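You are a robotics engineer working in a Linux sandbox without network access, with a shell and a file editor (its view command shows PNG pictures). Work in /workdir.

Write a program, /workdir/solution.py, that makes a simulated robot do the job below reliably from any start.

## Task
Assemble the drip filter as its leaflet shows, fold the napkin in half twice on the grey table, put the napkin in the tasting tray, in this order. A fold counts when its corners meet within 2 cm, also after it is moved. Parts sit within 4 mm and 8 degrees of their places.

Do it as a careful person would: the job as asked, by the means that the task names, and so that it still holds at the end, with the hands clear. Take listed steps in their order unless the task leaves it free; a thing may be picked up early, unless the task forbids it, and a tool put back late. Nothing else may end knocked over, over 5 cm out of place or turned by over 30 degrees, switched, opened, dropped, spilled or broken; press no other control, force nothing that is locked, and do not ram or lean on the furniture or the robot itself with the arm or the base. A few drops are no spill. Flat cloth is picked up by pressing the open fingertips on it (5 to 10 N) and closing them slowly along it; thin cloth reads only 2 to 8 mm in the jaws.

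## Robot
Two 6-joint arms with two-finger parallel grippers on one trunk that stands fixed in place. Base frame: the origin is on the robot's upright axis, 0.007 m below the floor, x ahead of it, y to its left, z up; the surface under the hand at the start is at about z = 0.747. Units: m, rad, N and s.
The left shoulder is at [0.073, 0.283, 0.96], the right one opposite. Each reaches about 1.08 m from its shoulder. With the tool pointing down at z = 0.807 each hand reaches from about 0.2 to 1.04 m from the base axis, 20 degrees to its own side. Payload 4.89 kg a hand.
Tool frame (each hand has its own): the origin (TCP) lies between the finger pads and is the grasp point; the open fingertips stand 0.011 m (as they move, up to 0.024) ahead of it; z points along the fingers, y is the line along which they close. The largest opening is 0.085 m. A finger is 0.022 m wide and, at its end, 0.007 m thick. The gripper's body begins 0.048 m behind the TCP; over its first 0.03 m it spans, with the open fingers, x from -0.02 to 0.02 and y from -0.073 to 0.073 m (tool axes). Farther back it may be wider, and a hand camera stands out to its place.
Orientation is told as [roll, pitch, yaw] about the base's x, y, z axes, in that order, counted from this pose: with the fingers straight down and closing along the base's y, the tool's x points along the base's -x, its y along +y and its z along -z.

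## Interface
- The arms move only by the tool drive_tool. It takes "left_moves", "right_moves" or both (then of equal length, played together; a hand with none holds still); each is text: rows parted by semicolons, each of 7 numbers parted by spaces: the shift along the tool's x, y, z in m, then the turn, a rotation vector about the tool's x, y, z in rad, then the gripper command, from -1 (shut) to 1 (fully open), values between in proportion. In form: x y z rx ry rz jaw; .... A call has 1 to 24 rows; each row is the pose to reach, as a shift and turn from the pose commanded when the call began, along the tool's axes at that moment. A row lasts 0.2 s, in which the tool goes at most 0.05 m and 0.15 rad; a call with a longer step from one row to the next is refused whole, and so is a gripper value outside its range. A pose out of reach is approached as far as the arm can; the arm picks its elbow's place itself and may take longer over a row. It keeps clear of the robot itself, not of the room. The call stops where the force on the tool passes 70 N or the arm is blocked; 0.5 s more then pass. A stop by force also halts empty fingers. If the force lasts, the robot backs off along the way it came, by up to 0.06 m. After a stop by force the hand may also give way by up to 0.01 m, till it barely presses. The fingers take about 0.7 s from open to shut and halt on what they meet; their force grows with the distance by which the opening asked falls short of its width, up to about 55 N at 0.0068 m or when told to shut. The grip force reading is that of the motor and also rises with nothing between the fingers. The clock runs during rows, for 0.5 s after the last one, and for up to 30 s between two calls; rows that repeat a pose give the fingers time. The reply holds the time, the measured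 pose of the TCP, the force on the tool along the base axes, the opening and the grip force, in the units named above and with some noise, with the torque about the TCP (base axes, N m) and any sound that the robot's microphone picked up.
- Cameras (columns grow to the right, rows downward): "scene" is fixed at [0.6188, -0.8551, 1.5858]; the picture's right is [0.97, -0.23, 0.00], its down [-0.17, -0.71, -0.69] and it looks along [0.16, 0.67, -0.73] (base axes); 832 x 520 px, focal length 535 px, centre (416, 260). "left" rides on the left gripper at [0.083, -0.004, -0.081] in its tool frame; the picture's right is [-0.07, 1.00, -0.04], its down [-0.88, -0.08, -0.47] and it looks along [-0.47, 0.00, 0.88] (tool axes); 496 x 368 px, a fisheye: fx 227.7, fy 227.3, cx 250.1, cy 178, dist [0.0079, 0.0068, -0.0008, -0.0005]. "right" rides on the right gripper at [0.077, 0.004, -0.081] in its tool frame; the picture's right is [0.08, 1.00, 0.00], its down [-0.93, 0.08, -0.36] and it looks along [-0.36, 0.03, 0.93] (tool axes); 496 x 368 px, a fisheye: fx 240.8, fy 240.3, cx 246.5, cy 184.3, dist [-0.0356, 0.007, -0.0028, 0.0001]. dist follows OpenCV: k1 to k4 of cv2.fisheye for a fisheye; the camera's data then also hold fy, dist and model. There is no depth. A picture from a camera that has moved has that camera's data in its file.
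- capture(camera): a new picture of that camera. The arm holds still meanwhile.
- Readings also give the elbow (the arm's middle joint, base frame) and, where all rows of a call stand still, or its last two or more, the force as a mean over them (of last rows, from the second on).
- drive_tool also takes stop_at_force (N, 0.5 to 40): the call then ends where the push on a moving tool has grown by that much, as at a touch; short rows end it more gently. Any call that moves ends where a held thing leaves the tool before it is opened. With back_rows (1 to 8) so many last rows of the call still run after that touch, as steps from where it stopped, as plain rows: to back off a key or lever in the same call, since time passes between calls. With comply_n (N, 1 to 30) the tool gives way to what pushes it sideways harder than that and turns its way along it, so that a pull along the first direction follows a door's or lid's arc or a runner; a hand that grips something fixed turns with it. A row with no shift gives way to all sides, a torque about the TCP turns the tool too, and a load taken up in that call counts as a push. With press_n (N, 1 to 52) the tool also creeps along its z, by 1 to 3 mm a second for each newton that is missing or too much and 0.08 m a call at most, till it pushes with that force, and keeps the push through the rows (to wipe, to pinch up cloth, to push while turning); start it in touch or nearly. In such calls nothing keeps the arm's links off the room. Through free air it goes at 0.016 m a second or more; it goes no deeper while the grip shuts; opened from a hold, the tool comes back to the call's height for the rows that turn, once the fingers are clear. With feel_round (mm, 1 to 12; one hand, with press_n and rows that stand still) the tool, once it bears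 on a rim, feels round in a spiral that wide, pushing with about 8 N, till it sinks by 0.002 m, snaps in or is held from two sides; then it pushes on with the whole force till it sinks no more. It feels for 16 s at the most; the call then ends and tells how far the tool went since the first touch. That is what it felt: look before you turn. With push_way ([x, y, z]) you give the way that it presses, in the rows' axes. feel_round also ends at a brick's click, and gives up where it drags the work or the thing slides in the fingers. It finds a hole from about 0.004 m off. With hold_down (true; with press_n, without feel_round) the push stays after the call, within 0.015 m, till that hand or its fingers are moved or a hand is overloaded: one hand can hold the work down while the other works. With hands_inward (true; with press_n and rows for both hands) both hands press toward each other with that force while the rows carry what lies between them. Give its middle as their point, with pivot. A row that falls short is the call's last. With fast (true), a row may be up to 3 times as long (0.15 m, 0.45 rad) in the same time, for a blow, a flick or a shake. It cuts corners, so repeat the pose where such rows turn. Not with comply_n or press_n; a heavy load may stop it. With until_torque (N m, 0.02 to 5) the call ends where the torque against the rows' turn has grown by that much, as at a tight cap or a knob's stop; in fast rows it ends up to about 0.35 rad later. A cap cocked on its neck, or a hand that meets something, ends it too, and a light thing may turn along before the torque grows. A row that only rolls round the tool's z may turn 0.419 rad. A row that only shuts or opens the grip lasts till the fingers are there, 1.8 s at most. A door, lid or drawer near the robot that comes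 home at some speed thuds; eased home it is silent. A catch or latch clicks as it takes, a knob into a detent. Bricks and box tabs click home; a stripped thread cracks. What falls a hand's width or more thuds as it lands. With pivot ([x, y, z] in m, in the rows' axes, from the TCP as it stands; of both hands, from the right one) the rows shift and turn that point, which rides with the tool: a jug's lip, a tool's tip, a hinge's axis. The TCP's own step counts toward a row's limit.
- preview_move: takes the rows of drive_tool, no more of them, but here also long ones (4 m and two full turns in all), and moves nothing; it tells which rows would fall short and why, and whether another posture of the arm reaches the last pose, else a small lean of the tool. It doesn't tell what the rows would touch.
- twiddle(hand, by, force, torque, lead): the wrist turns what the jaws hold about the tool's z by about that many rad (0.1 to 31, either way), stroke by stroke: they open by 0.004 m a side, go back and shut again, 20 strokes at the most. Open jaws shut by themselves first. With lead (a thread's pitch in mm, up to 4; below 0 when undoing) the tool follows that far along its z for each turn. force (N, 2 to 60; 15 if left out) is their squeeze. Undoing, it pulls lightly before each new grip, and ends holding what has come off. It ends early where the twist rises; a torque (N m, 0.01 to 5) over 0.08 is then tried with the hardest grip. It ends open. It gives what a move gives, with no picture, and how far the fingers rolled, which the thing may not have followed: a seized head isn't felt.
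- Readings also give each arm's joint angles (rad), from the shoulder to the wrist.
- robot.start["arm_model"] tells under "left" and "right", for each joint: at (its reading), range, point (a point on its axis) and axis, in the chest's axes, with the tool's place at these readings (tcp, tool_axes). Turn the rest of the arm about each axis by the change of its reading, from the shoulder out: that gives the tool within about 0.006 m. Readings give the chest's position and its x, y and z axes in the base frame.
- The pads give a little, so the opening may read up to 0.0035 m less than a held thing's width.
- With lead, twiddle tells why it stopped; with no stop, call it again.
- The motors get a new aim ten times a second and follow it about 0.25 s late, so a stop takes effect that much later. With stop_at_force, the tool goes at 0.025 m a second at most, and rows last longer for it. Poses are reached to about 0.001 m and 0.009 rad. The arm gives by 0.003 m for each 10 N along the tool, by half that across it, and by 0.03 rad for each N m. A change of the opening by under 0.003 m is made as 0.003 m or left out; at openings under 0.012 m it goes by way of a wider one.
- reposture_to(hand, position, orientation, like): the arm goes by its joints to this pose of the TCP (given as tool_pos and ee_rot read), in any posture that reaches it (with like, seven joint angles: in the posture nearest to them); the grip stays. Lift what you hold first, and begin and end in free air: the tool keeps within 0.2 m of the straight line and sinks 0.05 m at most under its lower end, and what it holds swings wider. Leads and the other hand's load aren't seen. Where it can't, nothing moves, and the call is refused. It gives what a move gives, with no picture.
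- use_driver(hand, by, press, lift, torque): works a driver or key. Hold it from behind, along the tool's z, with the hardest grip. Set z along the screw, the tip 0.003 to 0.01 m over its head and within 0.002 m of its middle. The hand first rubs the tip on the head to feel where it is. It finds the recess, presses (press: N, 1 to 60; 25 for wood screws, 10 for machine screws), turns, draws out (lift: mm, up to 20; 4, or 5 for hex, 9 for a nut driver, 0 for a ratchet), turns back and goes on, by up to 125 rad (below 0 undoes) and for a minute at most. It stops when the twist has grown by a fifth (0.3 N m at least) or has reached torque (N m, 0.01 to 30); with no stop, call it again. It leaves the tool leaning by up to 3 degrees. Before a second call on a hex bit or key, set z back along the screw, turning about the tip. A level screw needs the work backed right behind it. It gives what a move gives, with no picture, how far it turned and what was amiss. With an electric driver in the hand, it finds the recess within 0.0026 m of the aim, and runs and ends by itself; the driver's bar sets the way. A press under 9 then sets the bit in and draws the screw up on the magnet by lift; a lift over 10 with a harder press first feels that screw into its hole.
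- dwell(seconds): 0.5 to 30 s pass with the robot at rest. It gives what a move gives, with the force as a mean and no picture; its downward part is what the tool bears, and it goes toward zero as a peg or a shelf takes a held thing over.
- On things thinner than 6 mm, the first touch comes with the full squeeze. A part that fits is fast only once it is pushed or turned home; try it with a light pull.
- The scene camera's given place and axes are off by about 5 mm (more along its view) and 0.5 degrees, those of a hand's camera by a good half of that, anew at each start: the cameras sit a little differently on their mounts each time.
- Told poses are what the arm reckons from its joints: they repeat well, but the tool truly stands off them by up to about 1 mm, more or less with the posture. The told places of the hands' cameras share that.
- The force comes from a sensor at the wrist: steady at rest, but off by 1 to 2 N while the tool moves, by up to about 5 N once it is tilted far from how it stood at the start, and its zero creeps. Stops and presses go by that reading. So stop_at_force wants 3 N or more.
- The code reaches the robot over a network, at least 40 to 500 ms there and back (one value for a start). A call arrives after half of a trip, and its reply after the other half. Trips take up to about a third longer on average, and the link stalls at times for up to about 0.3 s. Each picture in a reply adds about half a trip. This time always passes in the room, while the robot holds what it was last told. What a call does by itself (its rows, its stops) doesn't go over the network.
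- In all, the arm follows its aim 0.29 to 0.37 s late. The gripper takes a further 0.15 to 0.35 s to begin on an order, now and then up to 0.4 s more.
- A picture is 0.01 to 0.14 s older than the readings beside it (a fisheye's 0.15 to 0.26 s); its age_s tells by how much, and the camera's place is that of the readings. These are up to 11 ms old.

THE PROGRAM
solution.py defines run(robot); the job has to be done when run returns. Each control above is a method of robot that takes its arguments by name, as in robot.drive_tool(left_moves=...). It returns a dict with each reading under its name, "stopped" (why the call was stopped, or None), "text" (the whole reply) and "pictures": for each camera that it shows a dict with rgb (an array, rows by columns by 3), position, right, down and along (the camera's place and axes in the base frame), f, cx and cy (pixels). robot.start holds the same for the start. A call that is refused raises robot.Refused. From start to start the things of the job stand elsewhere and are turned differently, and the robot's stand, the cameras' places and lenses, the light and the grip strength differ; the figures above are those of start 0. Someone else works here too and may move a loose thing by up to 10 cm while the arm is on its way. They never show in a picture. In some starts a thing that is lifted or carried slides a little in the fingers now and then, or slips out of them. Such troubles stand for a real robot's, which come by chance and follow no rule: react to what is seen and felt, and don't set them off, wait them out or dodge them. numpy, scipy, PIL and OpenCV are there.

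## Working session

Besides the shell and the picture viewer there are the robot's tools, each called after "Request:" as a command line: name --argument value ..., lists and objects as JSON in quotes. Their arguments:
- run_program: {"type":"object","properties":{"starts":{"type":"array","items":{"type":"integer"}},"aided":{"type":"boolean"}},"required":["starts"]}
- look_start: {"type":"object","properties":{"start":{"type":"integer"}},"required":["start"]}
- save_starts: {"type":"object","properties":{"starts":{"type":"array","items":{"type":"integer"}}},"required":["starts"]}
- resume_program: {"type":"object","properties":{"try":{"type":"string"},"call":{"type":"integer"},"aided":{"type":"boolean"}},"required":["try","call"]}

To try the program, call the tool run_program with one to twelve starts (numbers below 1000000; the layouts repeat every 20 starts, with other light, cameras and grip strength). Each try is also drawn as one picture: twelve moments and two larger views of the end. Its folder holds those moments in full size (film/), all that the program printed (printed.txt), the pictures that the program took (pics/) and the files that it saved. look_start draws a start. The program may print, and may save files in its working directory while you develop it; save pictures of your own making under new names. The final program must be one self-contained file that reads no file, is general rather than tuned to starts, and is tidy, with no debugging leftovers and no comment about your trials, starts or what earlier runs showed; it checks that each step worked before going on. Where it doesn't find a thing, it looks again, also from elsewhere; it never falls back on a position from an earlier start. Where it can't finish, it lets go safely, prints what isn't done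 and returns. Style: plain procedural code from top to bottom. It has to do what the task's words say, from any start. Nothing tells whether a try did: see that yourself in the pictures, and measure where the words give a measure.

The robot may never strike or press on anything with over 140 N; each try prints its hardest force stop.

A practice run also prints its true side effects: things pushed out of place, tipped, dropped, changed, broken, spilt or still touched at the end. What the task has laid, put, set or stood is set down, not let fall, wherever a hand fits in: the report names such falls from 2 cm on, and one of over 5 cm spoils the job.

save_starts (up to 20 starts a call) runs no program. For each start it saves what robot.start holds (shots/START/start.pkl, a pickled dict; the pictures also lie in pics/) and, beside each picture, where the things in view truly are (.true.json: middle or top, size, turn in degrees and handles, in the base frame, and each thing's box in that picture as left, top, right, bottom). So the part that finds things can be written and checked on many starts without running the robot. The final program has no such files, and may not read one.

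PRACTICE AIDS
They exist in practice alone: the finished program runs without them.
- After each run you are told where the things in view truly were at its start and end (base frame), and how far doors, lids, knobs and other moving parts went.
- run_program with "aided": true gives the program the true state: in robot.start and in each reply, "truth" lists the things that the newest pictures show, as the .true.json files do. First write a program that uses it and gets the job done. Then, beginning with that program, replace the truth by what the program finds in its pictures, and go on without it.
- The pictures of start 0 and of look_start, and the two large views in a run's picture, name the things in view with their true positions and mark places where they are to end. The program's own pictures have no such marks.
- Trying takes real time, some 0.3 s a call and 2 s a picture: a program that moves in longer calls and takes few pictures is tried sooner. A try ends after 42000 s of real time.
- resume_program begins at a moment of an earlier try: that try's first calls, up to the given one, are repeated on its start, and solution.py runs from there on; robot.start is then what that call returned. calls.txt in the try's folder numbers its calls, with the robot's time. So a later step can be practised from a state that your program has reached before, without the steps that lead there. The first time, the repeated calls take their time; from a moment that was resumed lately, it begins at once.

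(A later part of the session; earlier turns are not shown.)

View /workdir/tmp/scene0.png

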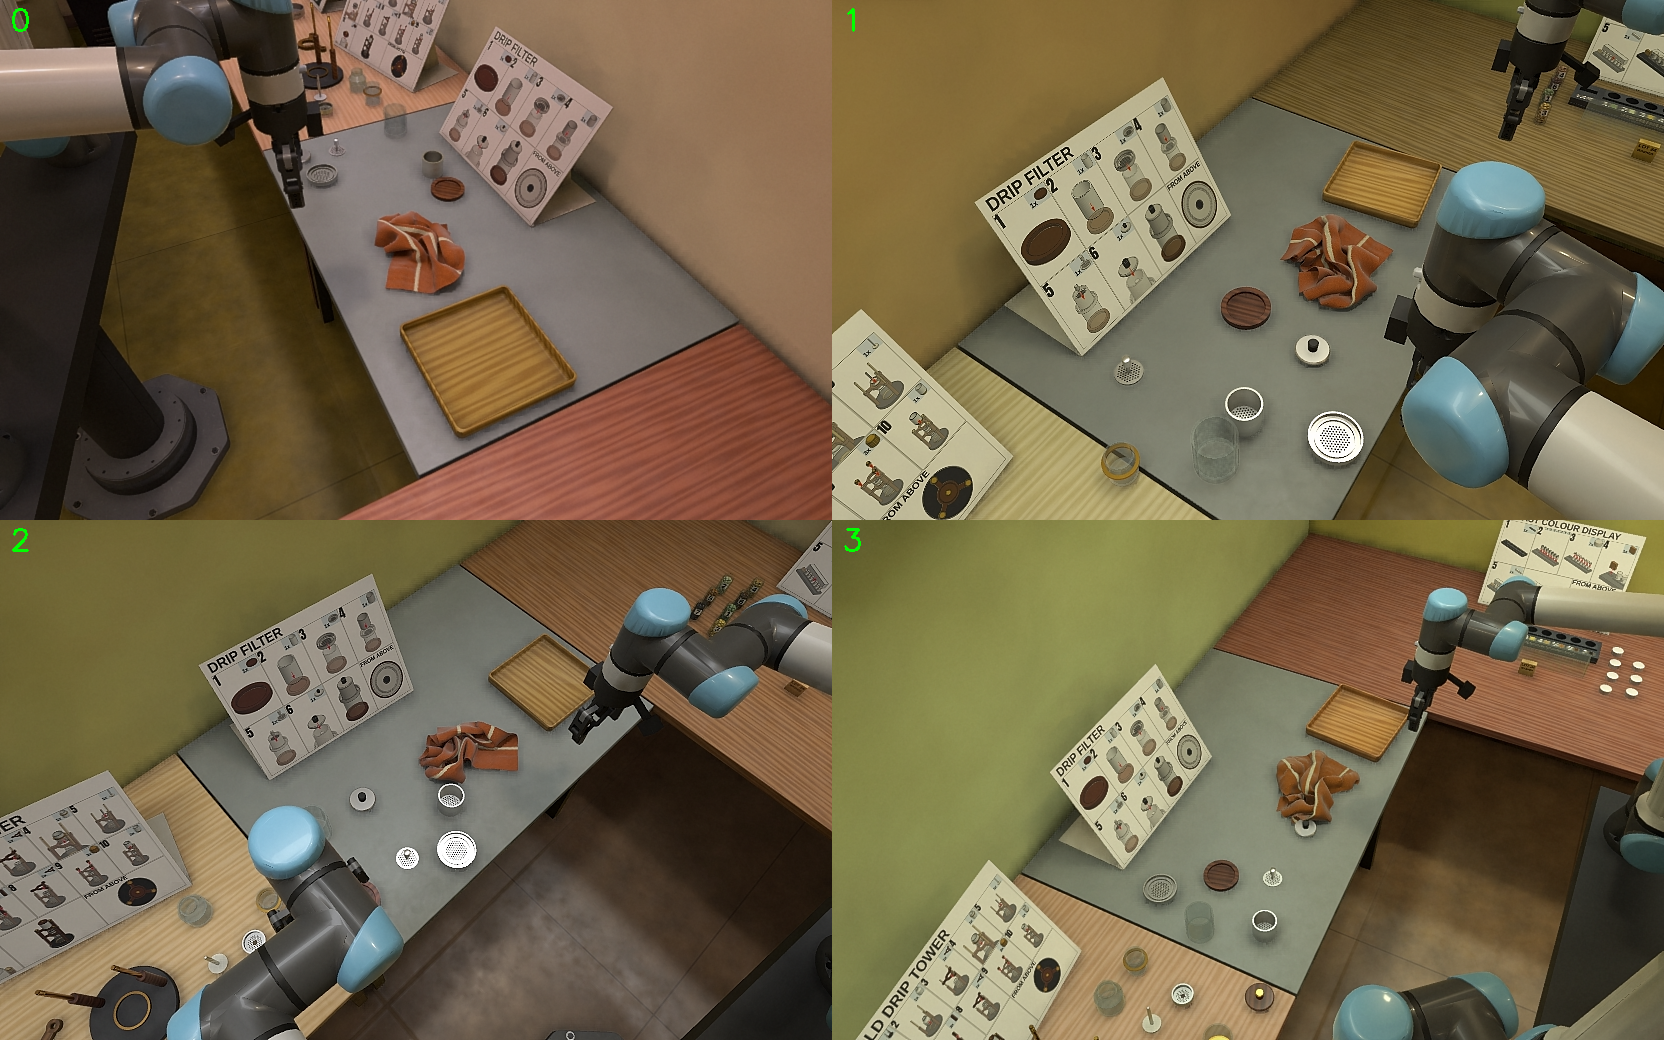

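```bash
cd /workdir; python3 - <<'E'
import cv2,numpy as np
im=cv2.imread('shots/1/pics/000_scene.png')
src=np.float32([[144,201],[331,78],[400,215],[250,355]]); dst=np.float32([[0,0],[1100,0],[1100,780],[0,780]])
cv2.imwrite('tmp/leaflet.png',cv2.warpPerspective(im,cv2.getPerspectiveTransform(src,dst),(1100,780),flags=cv2.INTER_CUBIC))
E
```

```text
(no output)
```

View /workdir/tmp/leaflet.png

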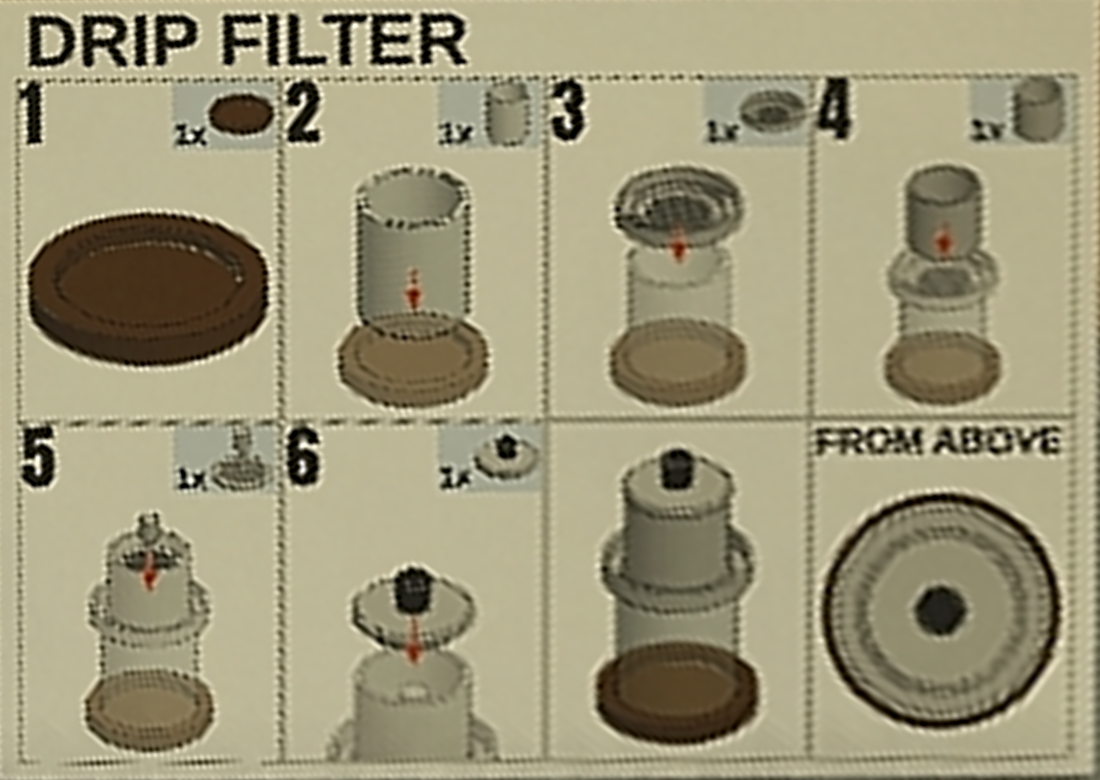

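View /workdir/tmp/scene1.png

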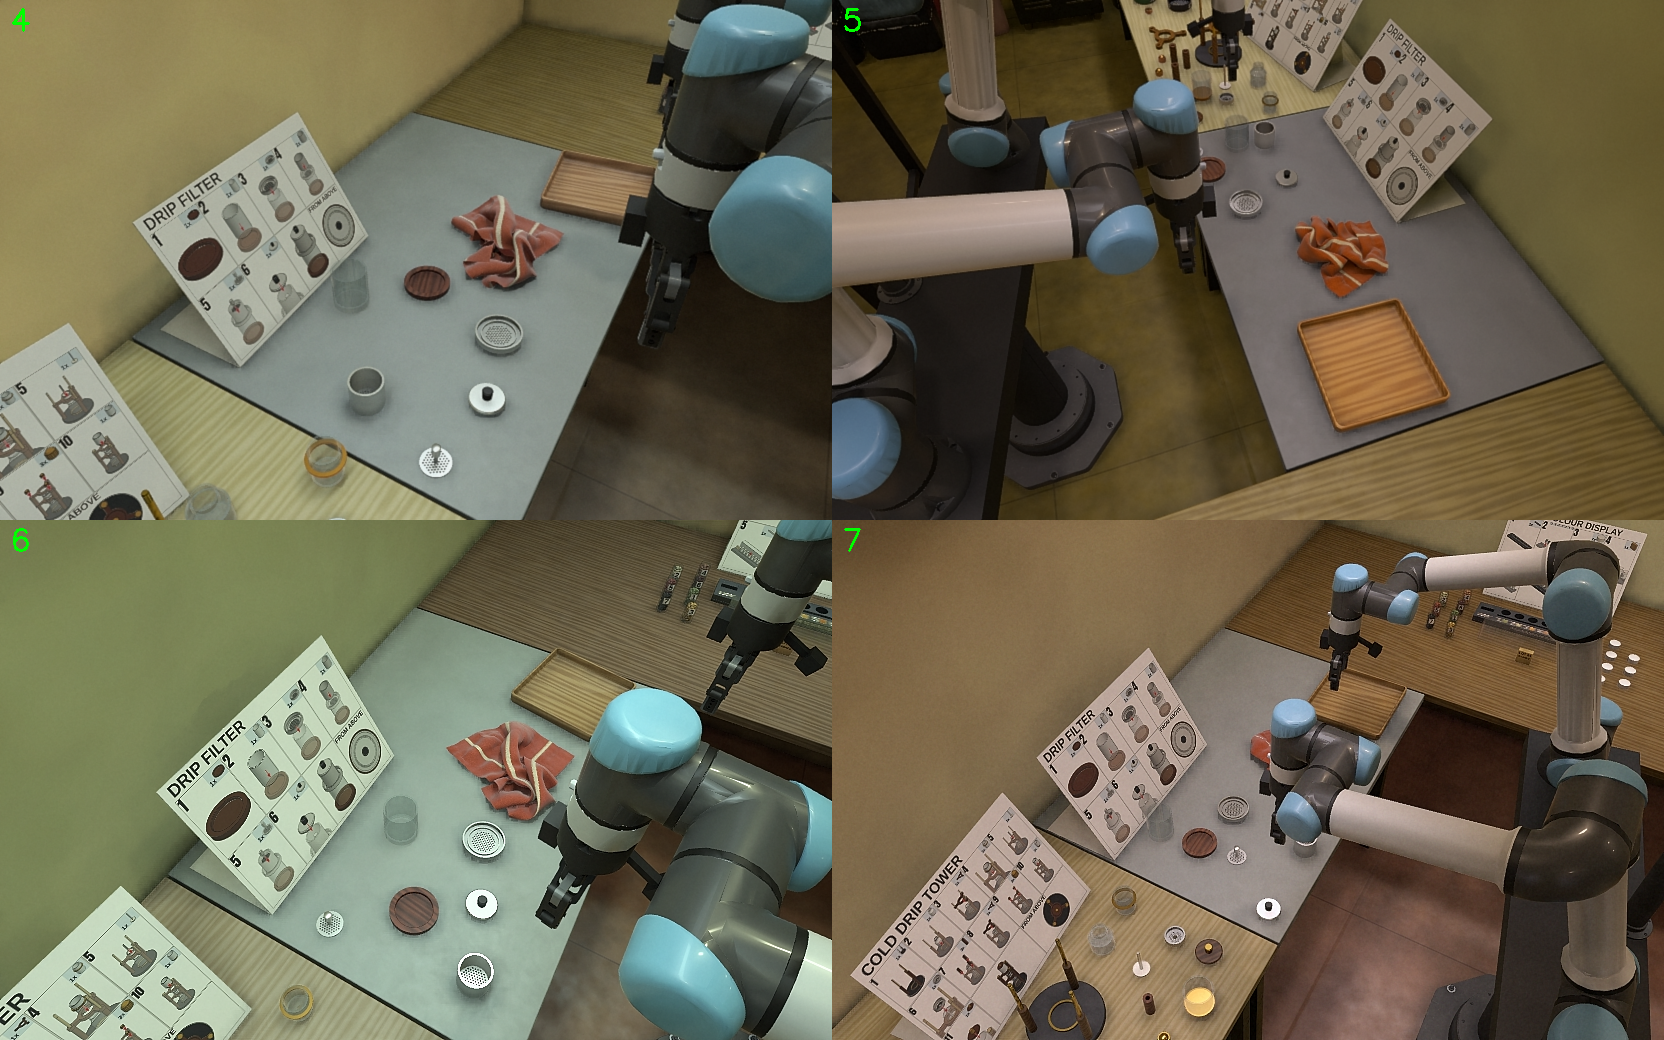

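View /workdir/tmp/scene3.png

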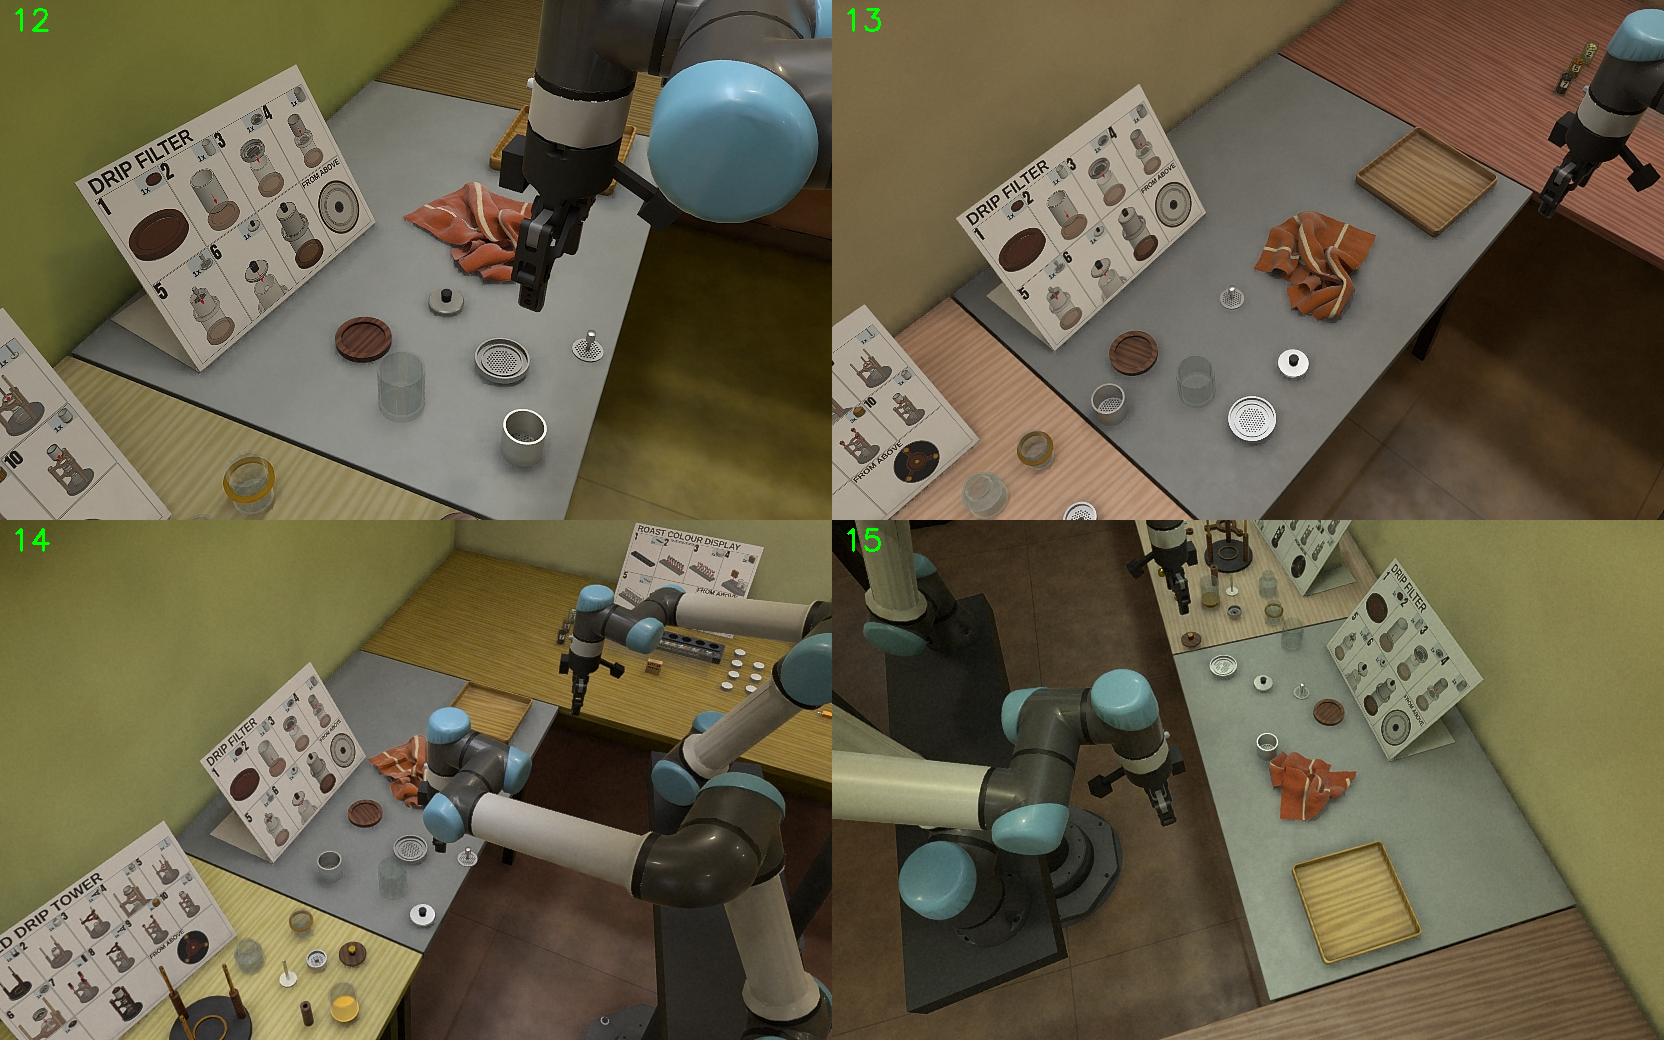

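```bash
cd /workdir; mkdir -p dev; cat > dev/base0.py <<'E'
import numpy as np, cv2, pickle, os, time
from scipy.spatial.transform import Rotation as Rot
DOWN = np.diag([-1.0, 1.0, -1.0])
S = {}
LOG = []

def note(reply):
    S['last'] = reply
    if 'truth' in reply:
        tr = reply['truth']
        for t in (tr['things'] if isinstance(tr, dict) and 'things' in tr else tr):
            S.setdefault('truth', {})[t['name']] = t
    return reply

def begin(robot):
    S['robot'] = robot
    note(robot.start)
    S['jaw'] = {h: robot.start[h + '_finger_gap'] for h in ('left', 'right')}

def pose(h):
    r = S['last']
    return np.array(r[h + '_tool_pos'], float), Rot.from_euler('xyz', r[h + '_ee_rot']).as_matrix() @ DOWN

def ori(yaw=0.0, tilt=0.0, heading=None):
    heading = yaw if heading is None else heading
    ax = np.array([np.sin(heading), -np.cos(heading), 0])
    return Rot.from_rotvec(ax * tilt).as_matrix() @ Rot.from_euler('z', yaw).as_matrix() @ DOWN

def path(ways, step=0.045, turn=0.14, **kw):
    """ways: {hand: [(p, R, jaw), ...]}"""
    cur = {h: pose(h) + (S['jaw'][h],) for h in ways}
    rows = {h: [] for h in ways}
    for k in range(len(next(iter(ways.values())))):
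        nxt = {h: tuple(c if w is None else w for c, w in zip(cur[h], ways[h][k])) for h in ways}
        rv = {h: Rot.from_matrix(cur[h][1].T @ nxt[h][1]).as_rotvec() for h in ways}
        n = max(1, *(int(np.ceil(max(np.linalg.norm(np.array(nxt[h][0]) - cur[h][0]) / step, np.linalg.norm(rv[h]) / turn))) for h in ways))
        for h in ways:
            for i in range(1, n + 1):
                t = i / n
                rows[h].append((cur[h][0] + (np.array(nxt[h][0]) - cur[h][0]) * t, cur[h][1] @ Rot.from_rotvec(rv[h] * t).as_matrix(), cur[h][2] + (nxt[h][2] - cur[h][2]) * t))
            cur[h] = (np.array(nxt[h][0], float), nxt[h][1], nxt[h][2])
    total = len(next(iter(rows.values())))
    i = 0
    while i < total:
        j = min(total, i + 20)
        args = {}
        for h in ways:
            p0, R0 = pose(h)
            args[h + '_moves'] = '; '.join(' '.join('%.5f' % v for v in (*(R0.T @ (p - p0)), *Rot.from_matrix(R0.T @ R).as_rotvec(), np.clip(g / 0.0425 - 1, -1, 1))) for p, R, g in rows[h][i:j])
            S['jaw'][h] = rows[h][j - 1][2]
        t0 = time.time()
        r = note(S['robot'].drive_tool(**args, **kw))
        if r['stopped']:
            print('stopped:', r['stopped'])
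            return r
        i = j
    return r

def go(h, p=None, R=None, jaw=None, **kw):
    return path({h: [(p, R, jaw)]}, **kw)

def snap(cam, tag=''):
    r = S['robot'].capture(camera=cam)
    if 'left_tool_pos' in r: note(r)
    elif 'truth' in r:
        last = S['last']; note(r); S['last'] = last
    pic = r['pictures'][cam]
    LOG.append((tag, cam, pic, dict(S.get('truth', {}))))
    return pic

def show(h, tag=''):
    r = S['last']
    print(tag, 't', r['time'], h, r[h + '_tool_pos'], r[h + '_ee_rot'], 'F', r[h + '_wrist_force'], 'gap', r[h + '_finger_gap'], 'grip', r[h + '_grip_force'])

def dump():
    pickle.dump(LOG, open('log.pkl', 'wb'))
E
cat > dev/e1.py <<'E'
def run(robot):
    begin(robot)
    print(os.getcwd(), type(robot.start['truth']))
    T = dict(S['truth'])
    z0 = T['grey table']['top'][2]
    t0 = time.time()
    r = go('right', [0.55, -0.45, 1.08], ori())
    print(r['text'], list(r['pictures']), time.time() - t0)
    for n in ['filter plate', 'filter lid', 'filter press', 'tasting glass', 'filter cup', 'coaster']:
        c = np.array(T[n]['centre'])
        top = T[n]['foot_top_z'][1]
        t0 = time.time()
        go('left', [c[0] - 0.02, c[1], z0 + 0.14], ori())
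        print(time.time() - t0)
        snap('left', n + ' high')
        r = go('left', [c[0] + 0.0, c[1], top + 0.03], ori())
        show('left', n)
        t0 = time.time()
        snap('left', n)
        print(time.time() - t0)
        go('left', [c[0] - 0.02, c[1], z0 + 0.14], ori())
    r = robot.capture(camera='scene')
    print({k: v for k, v in r.items() if k != 'pictures'})
    dump()
E
cat dev/base0.py dev/e1.py > solution.py
```

```text
(no output)
```

Request:
run_program --starts '[6]' --aided true

```text
start 6: the program ran to its end; ended at 35 s after 32 calls; force stops 0; side effects: none; picture: runs/002_start6/film.png
truly, at the start (base frame, m): coaster middle [0.782, 0.327, 0.751], turned -177.0 degrees; tasting glass middle [0.908, 0.209, 0.784], turned 79.0 degrees; filter plate middle [0.766, 0.131, 0.753], turned 86.0 degrees; filter cup middle [0.629, 0.361, 0.77], turned -162.0 degrees; filter press middle [0.883, 0.437, 0.764], turned -171.0 degrees; filter lid middle [0.694, 0.242, 0.758], turned -132.0 degrees; napkin middle [0.807, -0.05, 0.758], its own corners [[0.76, -0.012, 0.745], [0.808, 0.048, 0.759], [0.969, -0.019, 0.745], [0.735, -0.173, 0.745]], 39% lying open; grey table top [0.924, 0.029, 0.744], turned -80.0 degrees; tasting tray top [0.833, -0.341, 0.749], turned -91.0 degrees; tower lid middle [0.555, 0.589, 0.758], turned -23.0 degrees; drip spreader middle [0.686, 0.577, 0.753], turned -133.0 degrees
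truly, at the end (base frame, m): coaster middle [0.782, 0.327, 0.751], turned -177.0 degrees; tasting glass middle [0.963, 0.168, 0.784], turned 79.0 degrees; filter plate middle [0.766, 0.131, 0.753], turned 86.0 degrees; filter cup middle [0.629, 0.361, 0.77], turned -162.0 degrees; filter press middle [0.883, 0.437, 0.764], turned -171.0 degrees; filter lid middle [0.694, 0.242, 0.758], turned -132.0 degrees; napkin middle [0.807, -0.05, 0.758], its own corners [[0.76, -0.012, 0.745], [0.808, 0.048, 0.759], [0.969, -0.019, 0.745], [0.735, -0.173, 0.745]], 39% lying open; grey table top [0.924, 0.029, 0.744], turned -80.0 degrees; tasting tray top [0.833, -0.341, 0.749], turned -91.0 degrees; coffee cylinder middle [0.822, 0.571, 0.771], turned -113.0 degrees; drip spreader middle [0.686, 0.577, 0.753], turned -133.0 degrees; drip filter leaflet middle [1.104, 0.295, 0.878], turned -81.0 degrees; drip flask middle [0.798, 0.679, 0.777], turned -23.0 degrees; tasting tray middle [0.833, -0.341, 0.758], turned -91.0 degrees
-0.002, 0.007] F [-0.8, 0.7, 0.5] gap 0.0853 grip 0.0
0.7230632305145264
{'stopped': None, 'text': 'taken', 'taken': '', 'truth': [{'name': 'coaster', 'centre': [0.782, 0.327, 0.751], 'size': [0.088, 0.088, 0.013], 'yaw': -177.0, 'tilt': 0, 'foot_top_z': [0.744, 0.757]}, {'name': 'tasting glass', 'centre': [0.963, 0.168, 0.784], 'size': [0.066, 0.066, 0.08], 'yaw': 79.0, 'tilt': 0, 'foot_top_z': [0.744, 0.824]}, {'name': 'filter plate', 'centre': [0.766, 0.131, 0.753], 'size': [0.082, 0.082, 0.017], 'yaw': 86.0, 'tilt': 0, 'foot_top_z': [0.744, 0.761]}, {'name': 'filter cup', 'centre': [0.629, 0.361, 0.77], 'size': [0.056, 0.056, 0.051], 'yaw': -162.0, 'tilt': 0, 'foot_top_z': [0.744, 0.795]}, {'name': 'filter press', 'centre': [0.883, 0.437, 0.764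], 'size': [0.048, 0.048, 0.041], 'yaw': -171.0, 'tilt': 0, 'foot_top_z': [0.744, 0.785]}, {'name': 'filter lid', 'centre': [0.694, 0.242, 0.758], 'size': [0.059, 0.059, 0.029], 'yaw': -132.0, 'tilt': 0, 'foot_top_z': [0.744, 0.773]}, {'name': 'napkin', 'centre': [0.807, -0.05, 0.758], 'corners': [[0.76, 0.054, 0.76], [0.735, -0.173, 0.745], [0.881, -0.17, 0.756], [0.969, -0.019, 0.745]], 'top_z': 0.794, 'own_corners': [[0.76, -0.012, 0.745], [0.808, 0.048, 0.759], [0.969, -0.019, 0.745], [0.735, -0.173, 0.745]], 'lies_open': 0.39}, {'name': 'grey table', 'top': [0.924, 0.029, 0.744], 'size': [0.93, 0.68], 'yaw': -80.0}, {'name': 'tasting tray', 'top': [0.833, -0.341, 0.749], 'size': [0.208, 0.208], 'yaw': -91.0}, {'name': 'coffee cylinder', 'centre': [0.822, 0.571, 0.771], 'size': [0.05, 0.05, 0.053], 'yaw': -113.0, 'tilt': 0, 'foot_top_z': [0.744, 0.797]}, {'name': 'drip spreader', 'centre': [0.686, 0.577, 0.753], 'size': [0.048, 0.049, 0.018], 'yaw': -133.0, 'tilt': 0, 'foot_top_z': [0.744, 0.762]}, {'name': 'drip filter leaflet', 'centre': [1.104, 0.295, 0.878], 'size': [0.425, 0.195, 0.268], 'yaw': -81.0, 'tilt': 0, 'foot_top_z': [0.744, 1.012]}, {'name': 'water vessel', 'centre': [0.631, 0.637, 0.781], 'size': [0.06, 0.06, 0.075], 'yaw': -90.0, 'tilt': 0, 'foot_top_z': [0.744, 0.819]}, {'name': 'tower lid', 'centre': [0.555, 0.589, 0.758], 'size': [0.06, 0.06, 0.028], 'yaw': -23.0, 'tilt': 0, 'foot_top_z': [0.744, 0.772]}, {'name': 'ceramic filter', 'centre': [0.713, 0.67, 0.78], 'size': [0.038, 0.038, 0.071], 'yaw': -69.0, 'tilt': 0, 'foot_top_z': [0.744, 0.815]}, {'name': 'drip flask', 'centre': [0.798, 0.679, 0.777], 'size': [0.058, 0.058, 0.067], 'yaw': -23.0, 'tilt': 0, 'foot_top_z': [0.744, 0.811]}]}
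```

```bash
cd /workdir; ls runs/002_start6 runs/002_start6/*/; cut -c1-250 runs/002_start6/printed.txt; head -8 runs/002_start6/calls.txt | cut -c1-200; python3 - <<'E'
import pickle,cv2,numpy as np
L=pickle.load(open('runs/002_start6/log.pkl','rb'))
ims=[l[2]['rgb'][:,:,::-1] for l in L]
cv2.imwrite('tmp/a.png',np.vstack([np.hstack(ims[i:i+4]) for i in (0,4,8)]))
E
```

```text
runs/002_start6:
calls.txt
film
film.png
log.pkl
pics
printed.txt
solution.py

runs/002_start6/film/:
00_0s.png
01_6s.png
02_6s.png
03_12s.png
04_18s.png
05_23s.png
06_23s.png
07_28s.png
08_33s.png
09_35s.png
10_35s.png
11_35s.png

runs/002_start6/pics/:
000_left.json
000_left.png
000_right.json
000_right.png
000_scene.json
000_scene.png
003_left.json
003_left.png
006_left.json
006_left.png
009_left.json
009_left.png
011_left.json
011_left.png
015_left.json
015_left.png
017_left.json
017_left.png
021_left.json
021_left.png
024_left.json
024_left.png
027_left.json
027_left.png
030_left.json
030_left.png
033_left.json
033_left.png
036_left.json
036_left.png
038_scene.json
038_scene.png
/workdir/runs/002_start6 <class 'list'>
time: 2.1
left_tool_pos: [0.5582, 0.31, 1.079]
left_ee_rot: [0.0, 0.0, 0.0]
left_wrist_force: [-0.2, -0.7, -0.6]
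left_ft_torque: [0.1, -0.05, -0.01]
left_finger_gap: 0.0853
left_grip_force: 0.1
left_joint angles: [-0.049, 0.012, 0.0, 1.723, 1.735, 1.571, -0.049]
left_elbow: [0.066, 0.4131, 1.3849]
right_tool_pos: [0.5502, -0.4508, 1.0791]
right_ee_rot: [0.005, 0.0, -0.002]
right_wrist_force: [0.7, -0.5, 0.3]
right_ft_torque: [0.02, 0.14, -0.01]
right_finger_gap: 0.0853
right_grip_force: 0.0
right_joint angles: [-0.34, -0.033, 0.0, 1.766, 1.731, 1.567, -0.34]
right_elbow: [0.0489, -0.409, 1.385]
right joints allow a turn about the tool's z of: [3.316, -2.618]
chest position: [0.0002, -0.0001, 0.96]
chest axes: [[1.0, -0.0001, 0.0], [0.0001, 1.0, 0.0], [0.0, 0.0, 1.0]] [] 1.2859151363372803
1.4489002227783203
filter plate t 6.3 left [0.767, 0.1304, 0.7907] [0.0, 0.002, 0.0] F [0.0, 0.4, 0.3] gap 0.0853 grip 0.0
0.6460585594177246
0.885650634765625
filter lid t 10.9 left [0.6937, 0.2421, 0.8028] [0.002, 0.01, -0.002] F [-0.2, 0.2, -0.1] gap 0.0853 grip 0.1
0.5935769081115723
1.6374597549438477
filter press t 16.2 left [0.8838, 0.437, 0.8159] [0.004, 0.004, 0.007] F [-0.9, 0.4, 0.1] gap 0.0853 grip 0.1
0.6209075450897217
1.9042003154754639
tasting glass t 22.8 left [0.9082, 0.2079, 0.854] [0.002, -0.002, 0.0] F [0.1, 0.6, 0.5] gap 0.0853 grip 0.2
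0.722569465637207
1.7311749458312988
filter cup t 28.2 left [0.6293, 0.3605, 0.8249] [-0.004, 0.0, -0.002] F [-0.7, -0.1, 0.0] gap 0.0853 grip 0.0
0.7315230369567871
1.160703182220459
coaster t 33.3 left [0.783, 0.3272, 0.7875] [-0.002, -0.002, 0.007] F [-0.8, 0.7, 0.5] gap 0.0853 grip 0.0
0.7230632305145264
{'stopped': None, 'text': 'taken', 'taken': '', 'truth': [{'name': 'coaster', 'centre': [0.782, 0.327, 0.751], 'size': [0.088, 0.088, 0.013], 'yaw': -177.0, 'tilt': 0, 'foot_top_z': [0.744, 0.757]}, {'name': 'tasting glass', 'centre': [0.963, 0.168, 
1 2.1 s drive_tool
2 4.6 s drive_tool
3 4.8 s capture
4 6.3 s drive_tool
5 6.5 s capture
6 8.0 s drive_tool
7 9.4 s drive_tool
8 9.6 s capture
```

View /workdir/tmp/a.png

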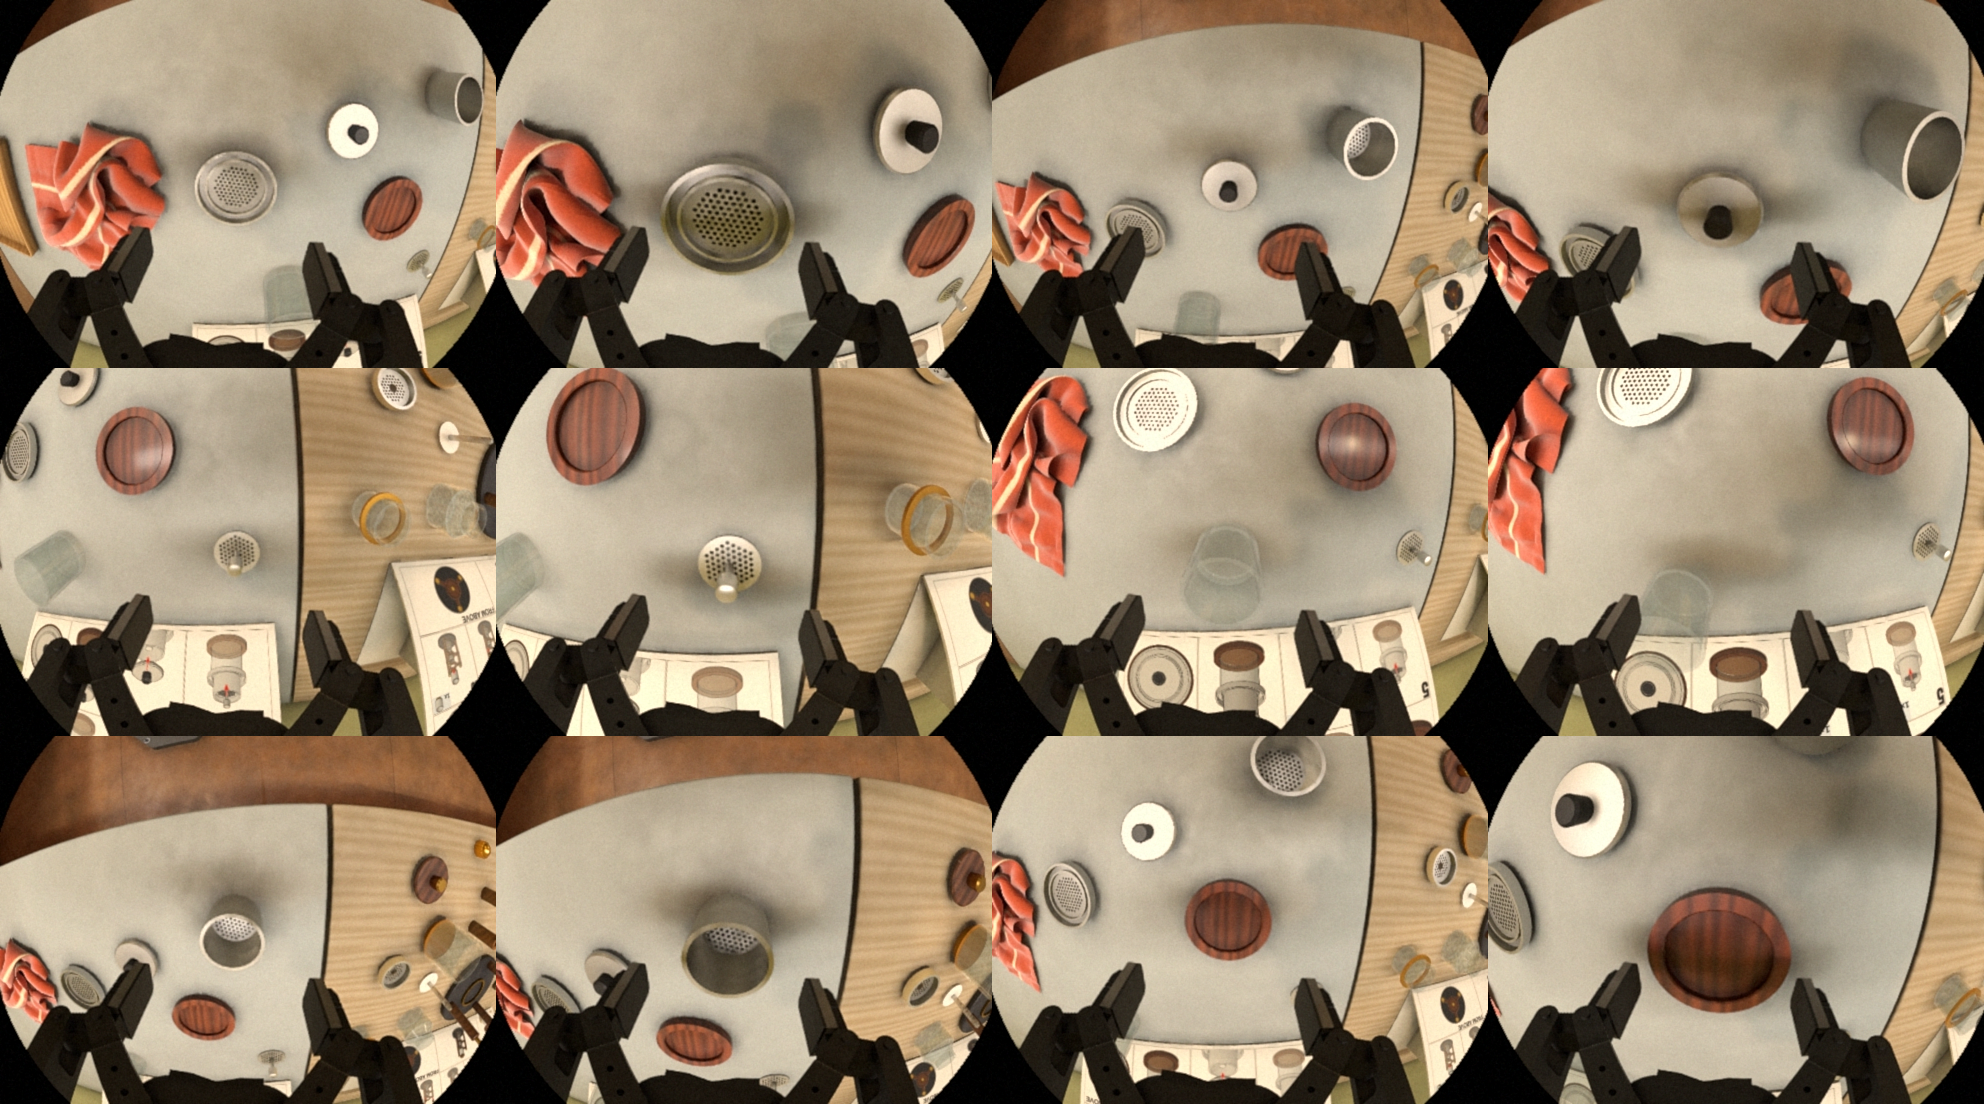

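```bash
cd /workdir
cat >> dev/base0.py <<'E'

def tip(g):
    return 0.011 + np.sqrt(0.057 ** 2 - (g / 2 - 0.005) ** 2) - 0.043

def rows_call(h, rows, **kw):
    S['jaw'][h] = rows[-1][6]
    r = note(S['robot'].drive_tool(**{h + '_moves': '; '.join(' '.join('%.5f' % v for v in (*x[:6], np.clip(x[6] / 0.0425 - 1, -1, 1))) for x in rows)}, **kw))
    if r['stopped']: print('stopped:', r['stopped'])
    return r

def pinch(h, xy, z0, R, g=0.035, press=7, n=8):
    go(h, [xy[0], xy[1], z0 + 0.08], R, g)
    go(h, [xy[0], xy[1], z0 + tip(g) + 0.012])
    go(h, [xy[0], xy[1], z0 + tip(g) - 0.006], stop_at_force=4, step=0.003)
    show(h, 'touch')
    rows_call(h, [[0] * 6 + [g]] * 2 + [[0] * 6 + [g * (1 - i / n)] for i in range(1, n + 1)] + [[0] * 7], press_n=press)
    show(h, 'pinched')

def nap(tag=''):
    t = S['truth']['napkin']
    c = np.array(t['own_corners'])
    print(tag, t['own_corners'], t['lies_open'], t['top_z'], 'sides', np.round(np.linalg.norm(c - np.roll(c, -1, 0), axis=1), 3))
    return c
E
cat > dev/e2.py <<'E'
def run(robot):
    begin(robot)
    T = dict(S['truth'])
    z0 = T['grey table']['top'][2]
    c = nap()
    mid = np.array(T['napkin']['centre'])
    go('right', [mid[0] + 0.03, mid[1], z0 + 0.16], ori(0, -0.3))
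    snap('right', 'above')
    d = (mid - c[3])[:2]; d /= np.linalg.norm(d)
    pinch('right', c[3][:2] + d * 0.025, z0, ori(np.arctan2(d[1], d[0]) - np.pi / 2))
    snap('right', 'pinched')
    go('right', [0.8, -0.15, z0 + 0.2])
    snap('scene'); nap()
    go('right', [0.8, -0.15, z0 + 0.47])
    show('right', 'up')
    snap('scene'); nap()
    snap('right')
    go('left', [0.62, 0.12, z0 + 0.3], ori(-1.0, 1.1))
    snap('left'); nap()
    go('left', [0.5, 0.45, z0 + 0.3], ori())
    path({'right': [([0.88, -0.12, z0 + 0.38], None, None), ([0.66, -0.2, z0 + 0.04], None, None)]}, step=0.03)
    go('right', jaw=0.05)
    go('right', [0.7, -0.2, z0 + 0.2])
    go('right', [0.8, -0.15, z0 + 0.2], ori(0, -0.3))
    snap('right'); nap()
    snap('scene')
    dump()
E
cat dev/base0.py dev/e2.py > solution.py
cat > dev/mont.py <<'E'
import pickle,cv2,numpy as np,sys,glob
def grid(ims,cols,w=496,h=368):
    out=[]
    for im in ims:
        s=min(w/im.shape[1],h/im.shape[0]); im=cv2.resize(im,None,fx=s,fy=s,interpolation=cv2.INTER_AREA if s<1 else cv2.INTER_CUBIC)
        if im.ndim==2: im=cv2.cvtColor(im,cv2.COLOR_GRAY2BGR)
        c=np.zeros((h,w,3),np.uint8); c[:im.shape[0],:im.shape[1]]=im[:h,:w]; out.append(c)
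    while len(out)%cols: out.append(np.zeros((h,w,3),np.uint8))
    return np.vstack([np.hstack(out[i:i+cols]) for i in range(0,len(out),cols)])
if __name__=='__main__':
    d=sorted(glob.glob('runs/%s*'%sys.argv[1]))[-1]
    L=pickle.load(open(d+'/log.pkl','rb'))
    cv2.imwrite('tmp/a.png',grid([np.ascontiguousarray(l[2]['rgb'][:,:,::-1]) for l in L],int(sys.argv[2]) if len(sys.argv)>2 else 3))
E
```

```text
(no output)
```

Request:
run_program --starts '[13]' --aided true

```text
start 13: the program ran to its end; ended at 33 s after 21 calls; force stops 0; side effects: none; picture: runs/003_start13/film.png
truly, at the start (base frame, m): coaster middle [0.932, 0.272, 0.749], turned -153.0 degrees; tasting glass middle [0.803, 0.236, 0.781], turned -20.0 degrees; filter plate middle [0.7, 0.205, 0.751], turned -18.0 degrees; filter cup middle [0.872, 0.363, 0.767], turned -135.0 degrees; filter press middle [0.903, 0.066, 0.762], turned -107.0 degrees; filter lid middle [0.729, 0.08, 0.756], turned 164.0 degrees; napkin middle [0.837, -0.096, 0.759], its own corners [[0.766, -0.083, 0.743], [0.81, 0.003, 0.749], [0.926, -0.009, 0.743], [0.82, -0.242, 0.743]], 35% lying open; grey table top [0.971, -0.068, 0.742], turned -83.0 degrees; tasting tray top [0.845, -0.427, 0.747], turned -89.0 degrees; knurled dome nut middle [0.591, 0.601, 0.754], turned -29.0 degrees; knurled dome nut middle [0.571, 0.701, 0.754], turned -86.0 degrees; tower pillar middle [0.63, 0.658, 0.774], turned -89.0 degrees; water vessel middle [0.677, 0.6, 0.778], turned -70.0 degrees; tower lid middle [0.659, 0.511, 0.756], turned -122.0 degrees; tower pillar middle [0.695, 0.689, 0.774], turned -32.0 degrees; drip spreader middle [0.757, 0.505, 0.751], turned -109.0 degrees
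truly, at the end (base frame, m): coaster middle [0.932, 0.272, 0.749], turned -153.0 degrees; tasting glass middle [0.803, 0.236, 0.781], turned -20.0 degrees; filter plate middle [0.7, 0.205, 0.751], turned -18.0 degrees; filter cup middle [0.872, 0.363, 0.767], turned -135.0 degrees; filter press middle [0.903, 0.066, 0.762], turned -107.0 degrees; filter lid middle [0.729, 0.08, 0.756], turned 164.0 degrees; napkin middle [0.817, -0.15, 0.758], its own corners [[0.681, -0.163, 0.747], [0.801, -0.124, 0.743], [0.815, -0.187, 0.746], [0.759, -0.163, 0.759]], 16% lying open; grey table top [0.971, -0.068, 0.742], turned -83.0 degrees; tasting tray top [0.845, -0.427, 0.747], turned -89.0 degrees; tower lid middle [0.659, 0.511, 0.756], turned -122.0 degrees; tasting tray middle [0.845, -0.427, 0.756], turned -89.0 degrees; drip spreader middle [0.757, 0.505, 0.751], turned -109.0 degrees
 [[0.766, -0.083, 0.743], [0.81, 0.003, 0.749], [0.926, -0.009, 0.743], [0.82, -0.242, 0.743]] 0.35 0.805 sides [0.097 0.117 0.256 0.168]
stopped: stopped in row 6 (right hand): the force on the tool changed by as much as was asked; the commanded pose now lies on the row's line, as far along as the tool got
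touch t 7.1 right [0.8232, -0.2171, 0.7667] [-0.002, 0.002, -0.119] F [0.0, -0.2, 1.7] gap 0.0351 grip 0.6
pinched t 15.9 right [0.8236, -0.2174, 0.7674] [0.0, -0.007, -0.119] F [1.0, 0.0, 7.4] gap 0.0024 grip 6.3
 [[0.759, -0.083, 0.743], [0.808, 0.002, 0.747], [0.98, -0.047, 0.743], [0.804, -0.156, 0.904]] 0.28 0.926 sides [0.098 0.179 0.262 0.182]
up t 19.9 right [0.8007, -0.1507, 1.1772] [0.0, -0.005, -0.119] F [0.2, 0.4, -0.3] gap 0.0024 grip 6.4
 [[0.718, -0.185, 0.881], [0.831, -0.089, 0.743], [0.798, -0.176, 0.87], [0.804, -0.157, 1.142]] 0.15 1.164 sides [0.203 0.157 0.273 0.276]
 [[0.71, -0.187, 0.883], [0.804, -0.122, 0.743], [0.801, -0.177, 0.869], [0.804, -0.157, 1.141]] 0.13 1.164 sides [0.181 0.138 0.273 0.276]
 [[0.681, -0.163, 0.747], [0.801, -0.124, 0.743], [0.815, -0.187, 0.746], [0.759, -0.163, 0.759]] 0.16 0.801 sides [0.126 0.065 0.062 0.079]
```

```bash
cd /workdir; python3 dev/mont.py 003; cat runs/003*/printed.txt
```

```text
 [[0.766, -0.083, 0.743], [0.81, 0.003, 0.749], [0.926, -0.009, 0.743], [0.82, -0.242, 0.743]] 0.35 0.805 sides [0.097 0.117 0.256 0.168]
stopped: stopped in row 6 (right hand): the force on the tool changed by as much as was asked; the commanded pose now lies on the row's line, as far along as the tool got
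touch t 7.1 right [0.8232, -0.2171, 0.7667] [-0.002, 0.002, -0.119] F [0.0, -0.2, 1.7] gap 0.0351 grip 0.6
pinched t 15.9 right [0.8236, -0.2174, 0.7674] [0.0, -0.007, -0.119] F [1.0, 0.0, 7.4] gap 0.0024 grip 6.3
 [[0.759, -0.083, 0.743], [0.808, 0.002, 0.747], [0.98, -0.047, 0.743], [0.804, -0.156, 0.904]] 0.28 0.926 sides [0.098 0.179 0.262 0.182]
up t 19.9 right [0.8007, -0.1507, 1.1772] [0.0, -0.005, -0.119] F [0.2, 0.4, -0.3] gap 0.0024 grip 6.4
 [[0.718, -0.185, 0.881], [0.831, -0.089, 0.743], [0.798, -0.176, 0.87], [0.804, -0.157, 1.142]] 0.15 1.164 sides [0.203 0.157 0.273 0.276]
 [[0.71, -0.187, 0.883], [0.804, -0.122, 0.743], [0.801, -0.177, 0.869], [0.804, -0.157, 1.141]] 0.13 1.164 sides [0.181 0.138 0.273 0.276]
 [[0.681, -0.163, 0.747], [0.801, -0.124, 0.743], [0.815, -0.187, 0.746], [0.759, -0.163, 0.759]] 0.16 0.801 sides [0.126 0.065 0.062 0.079]
```

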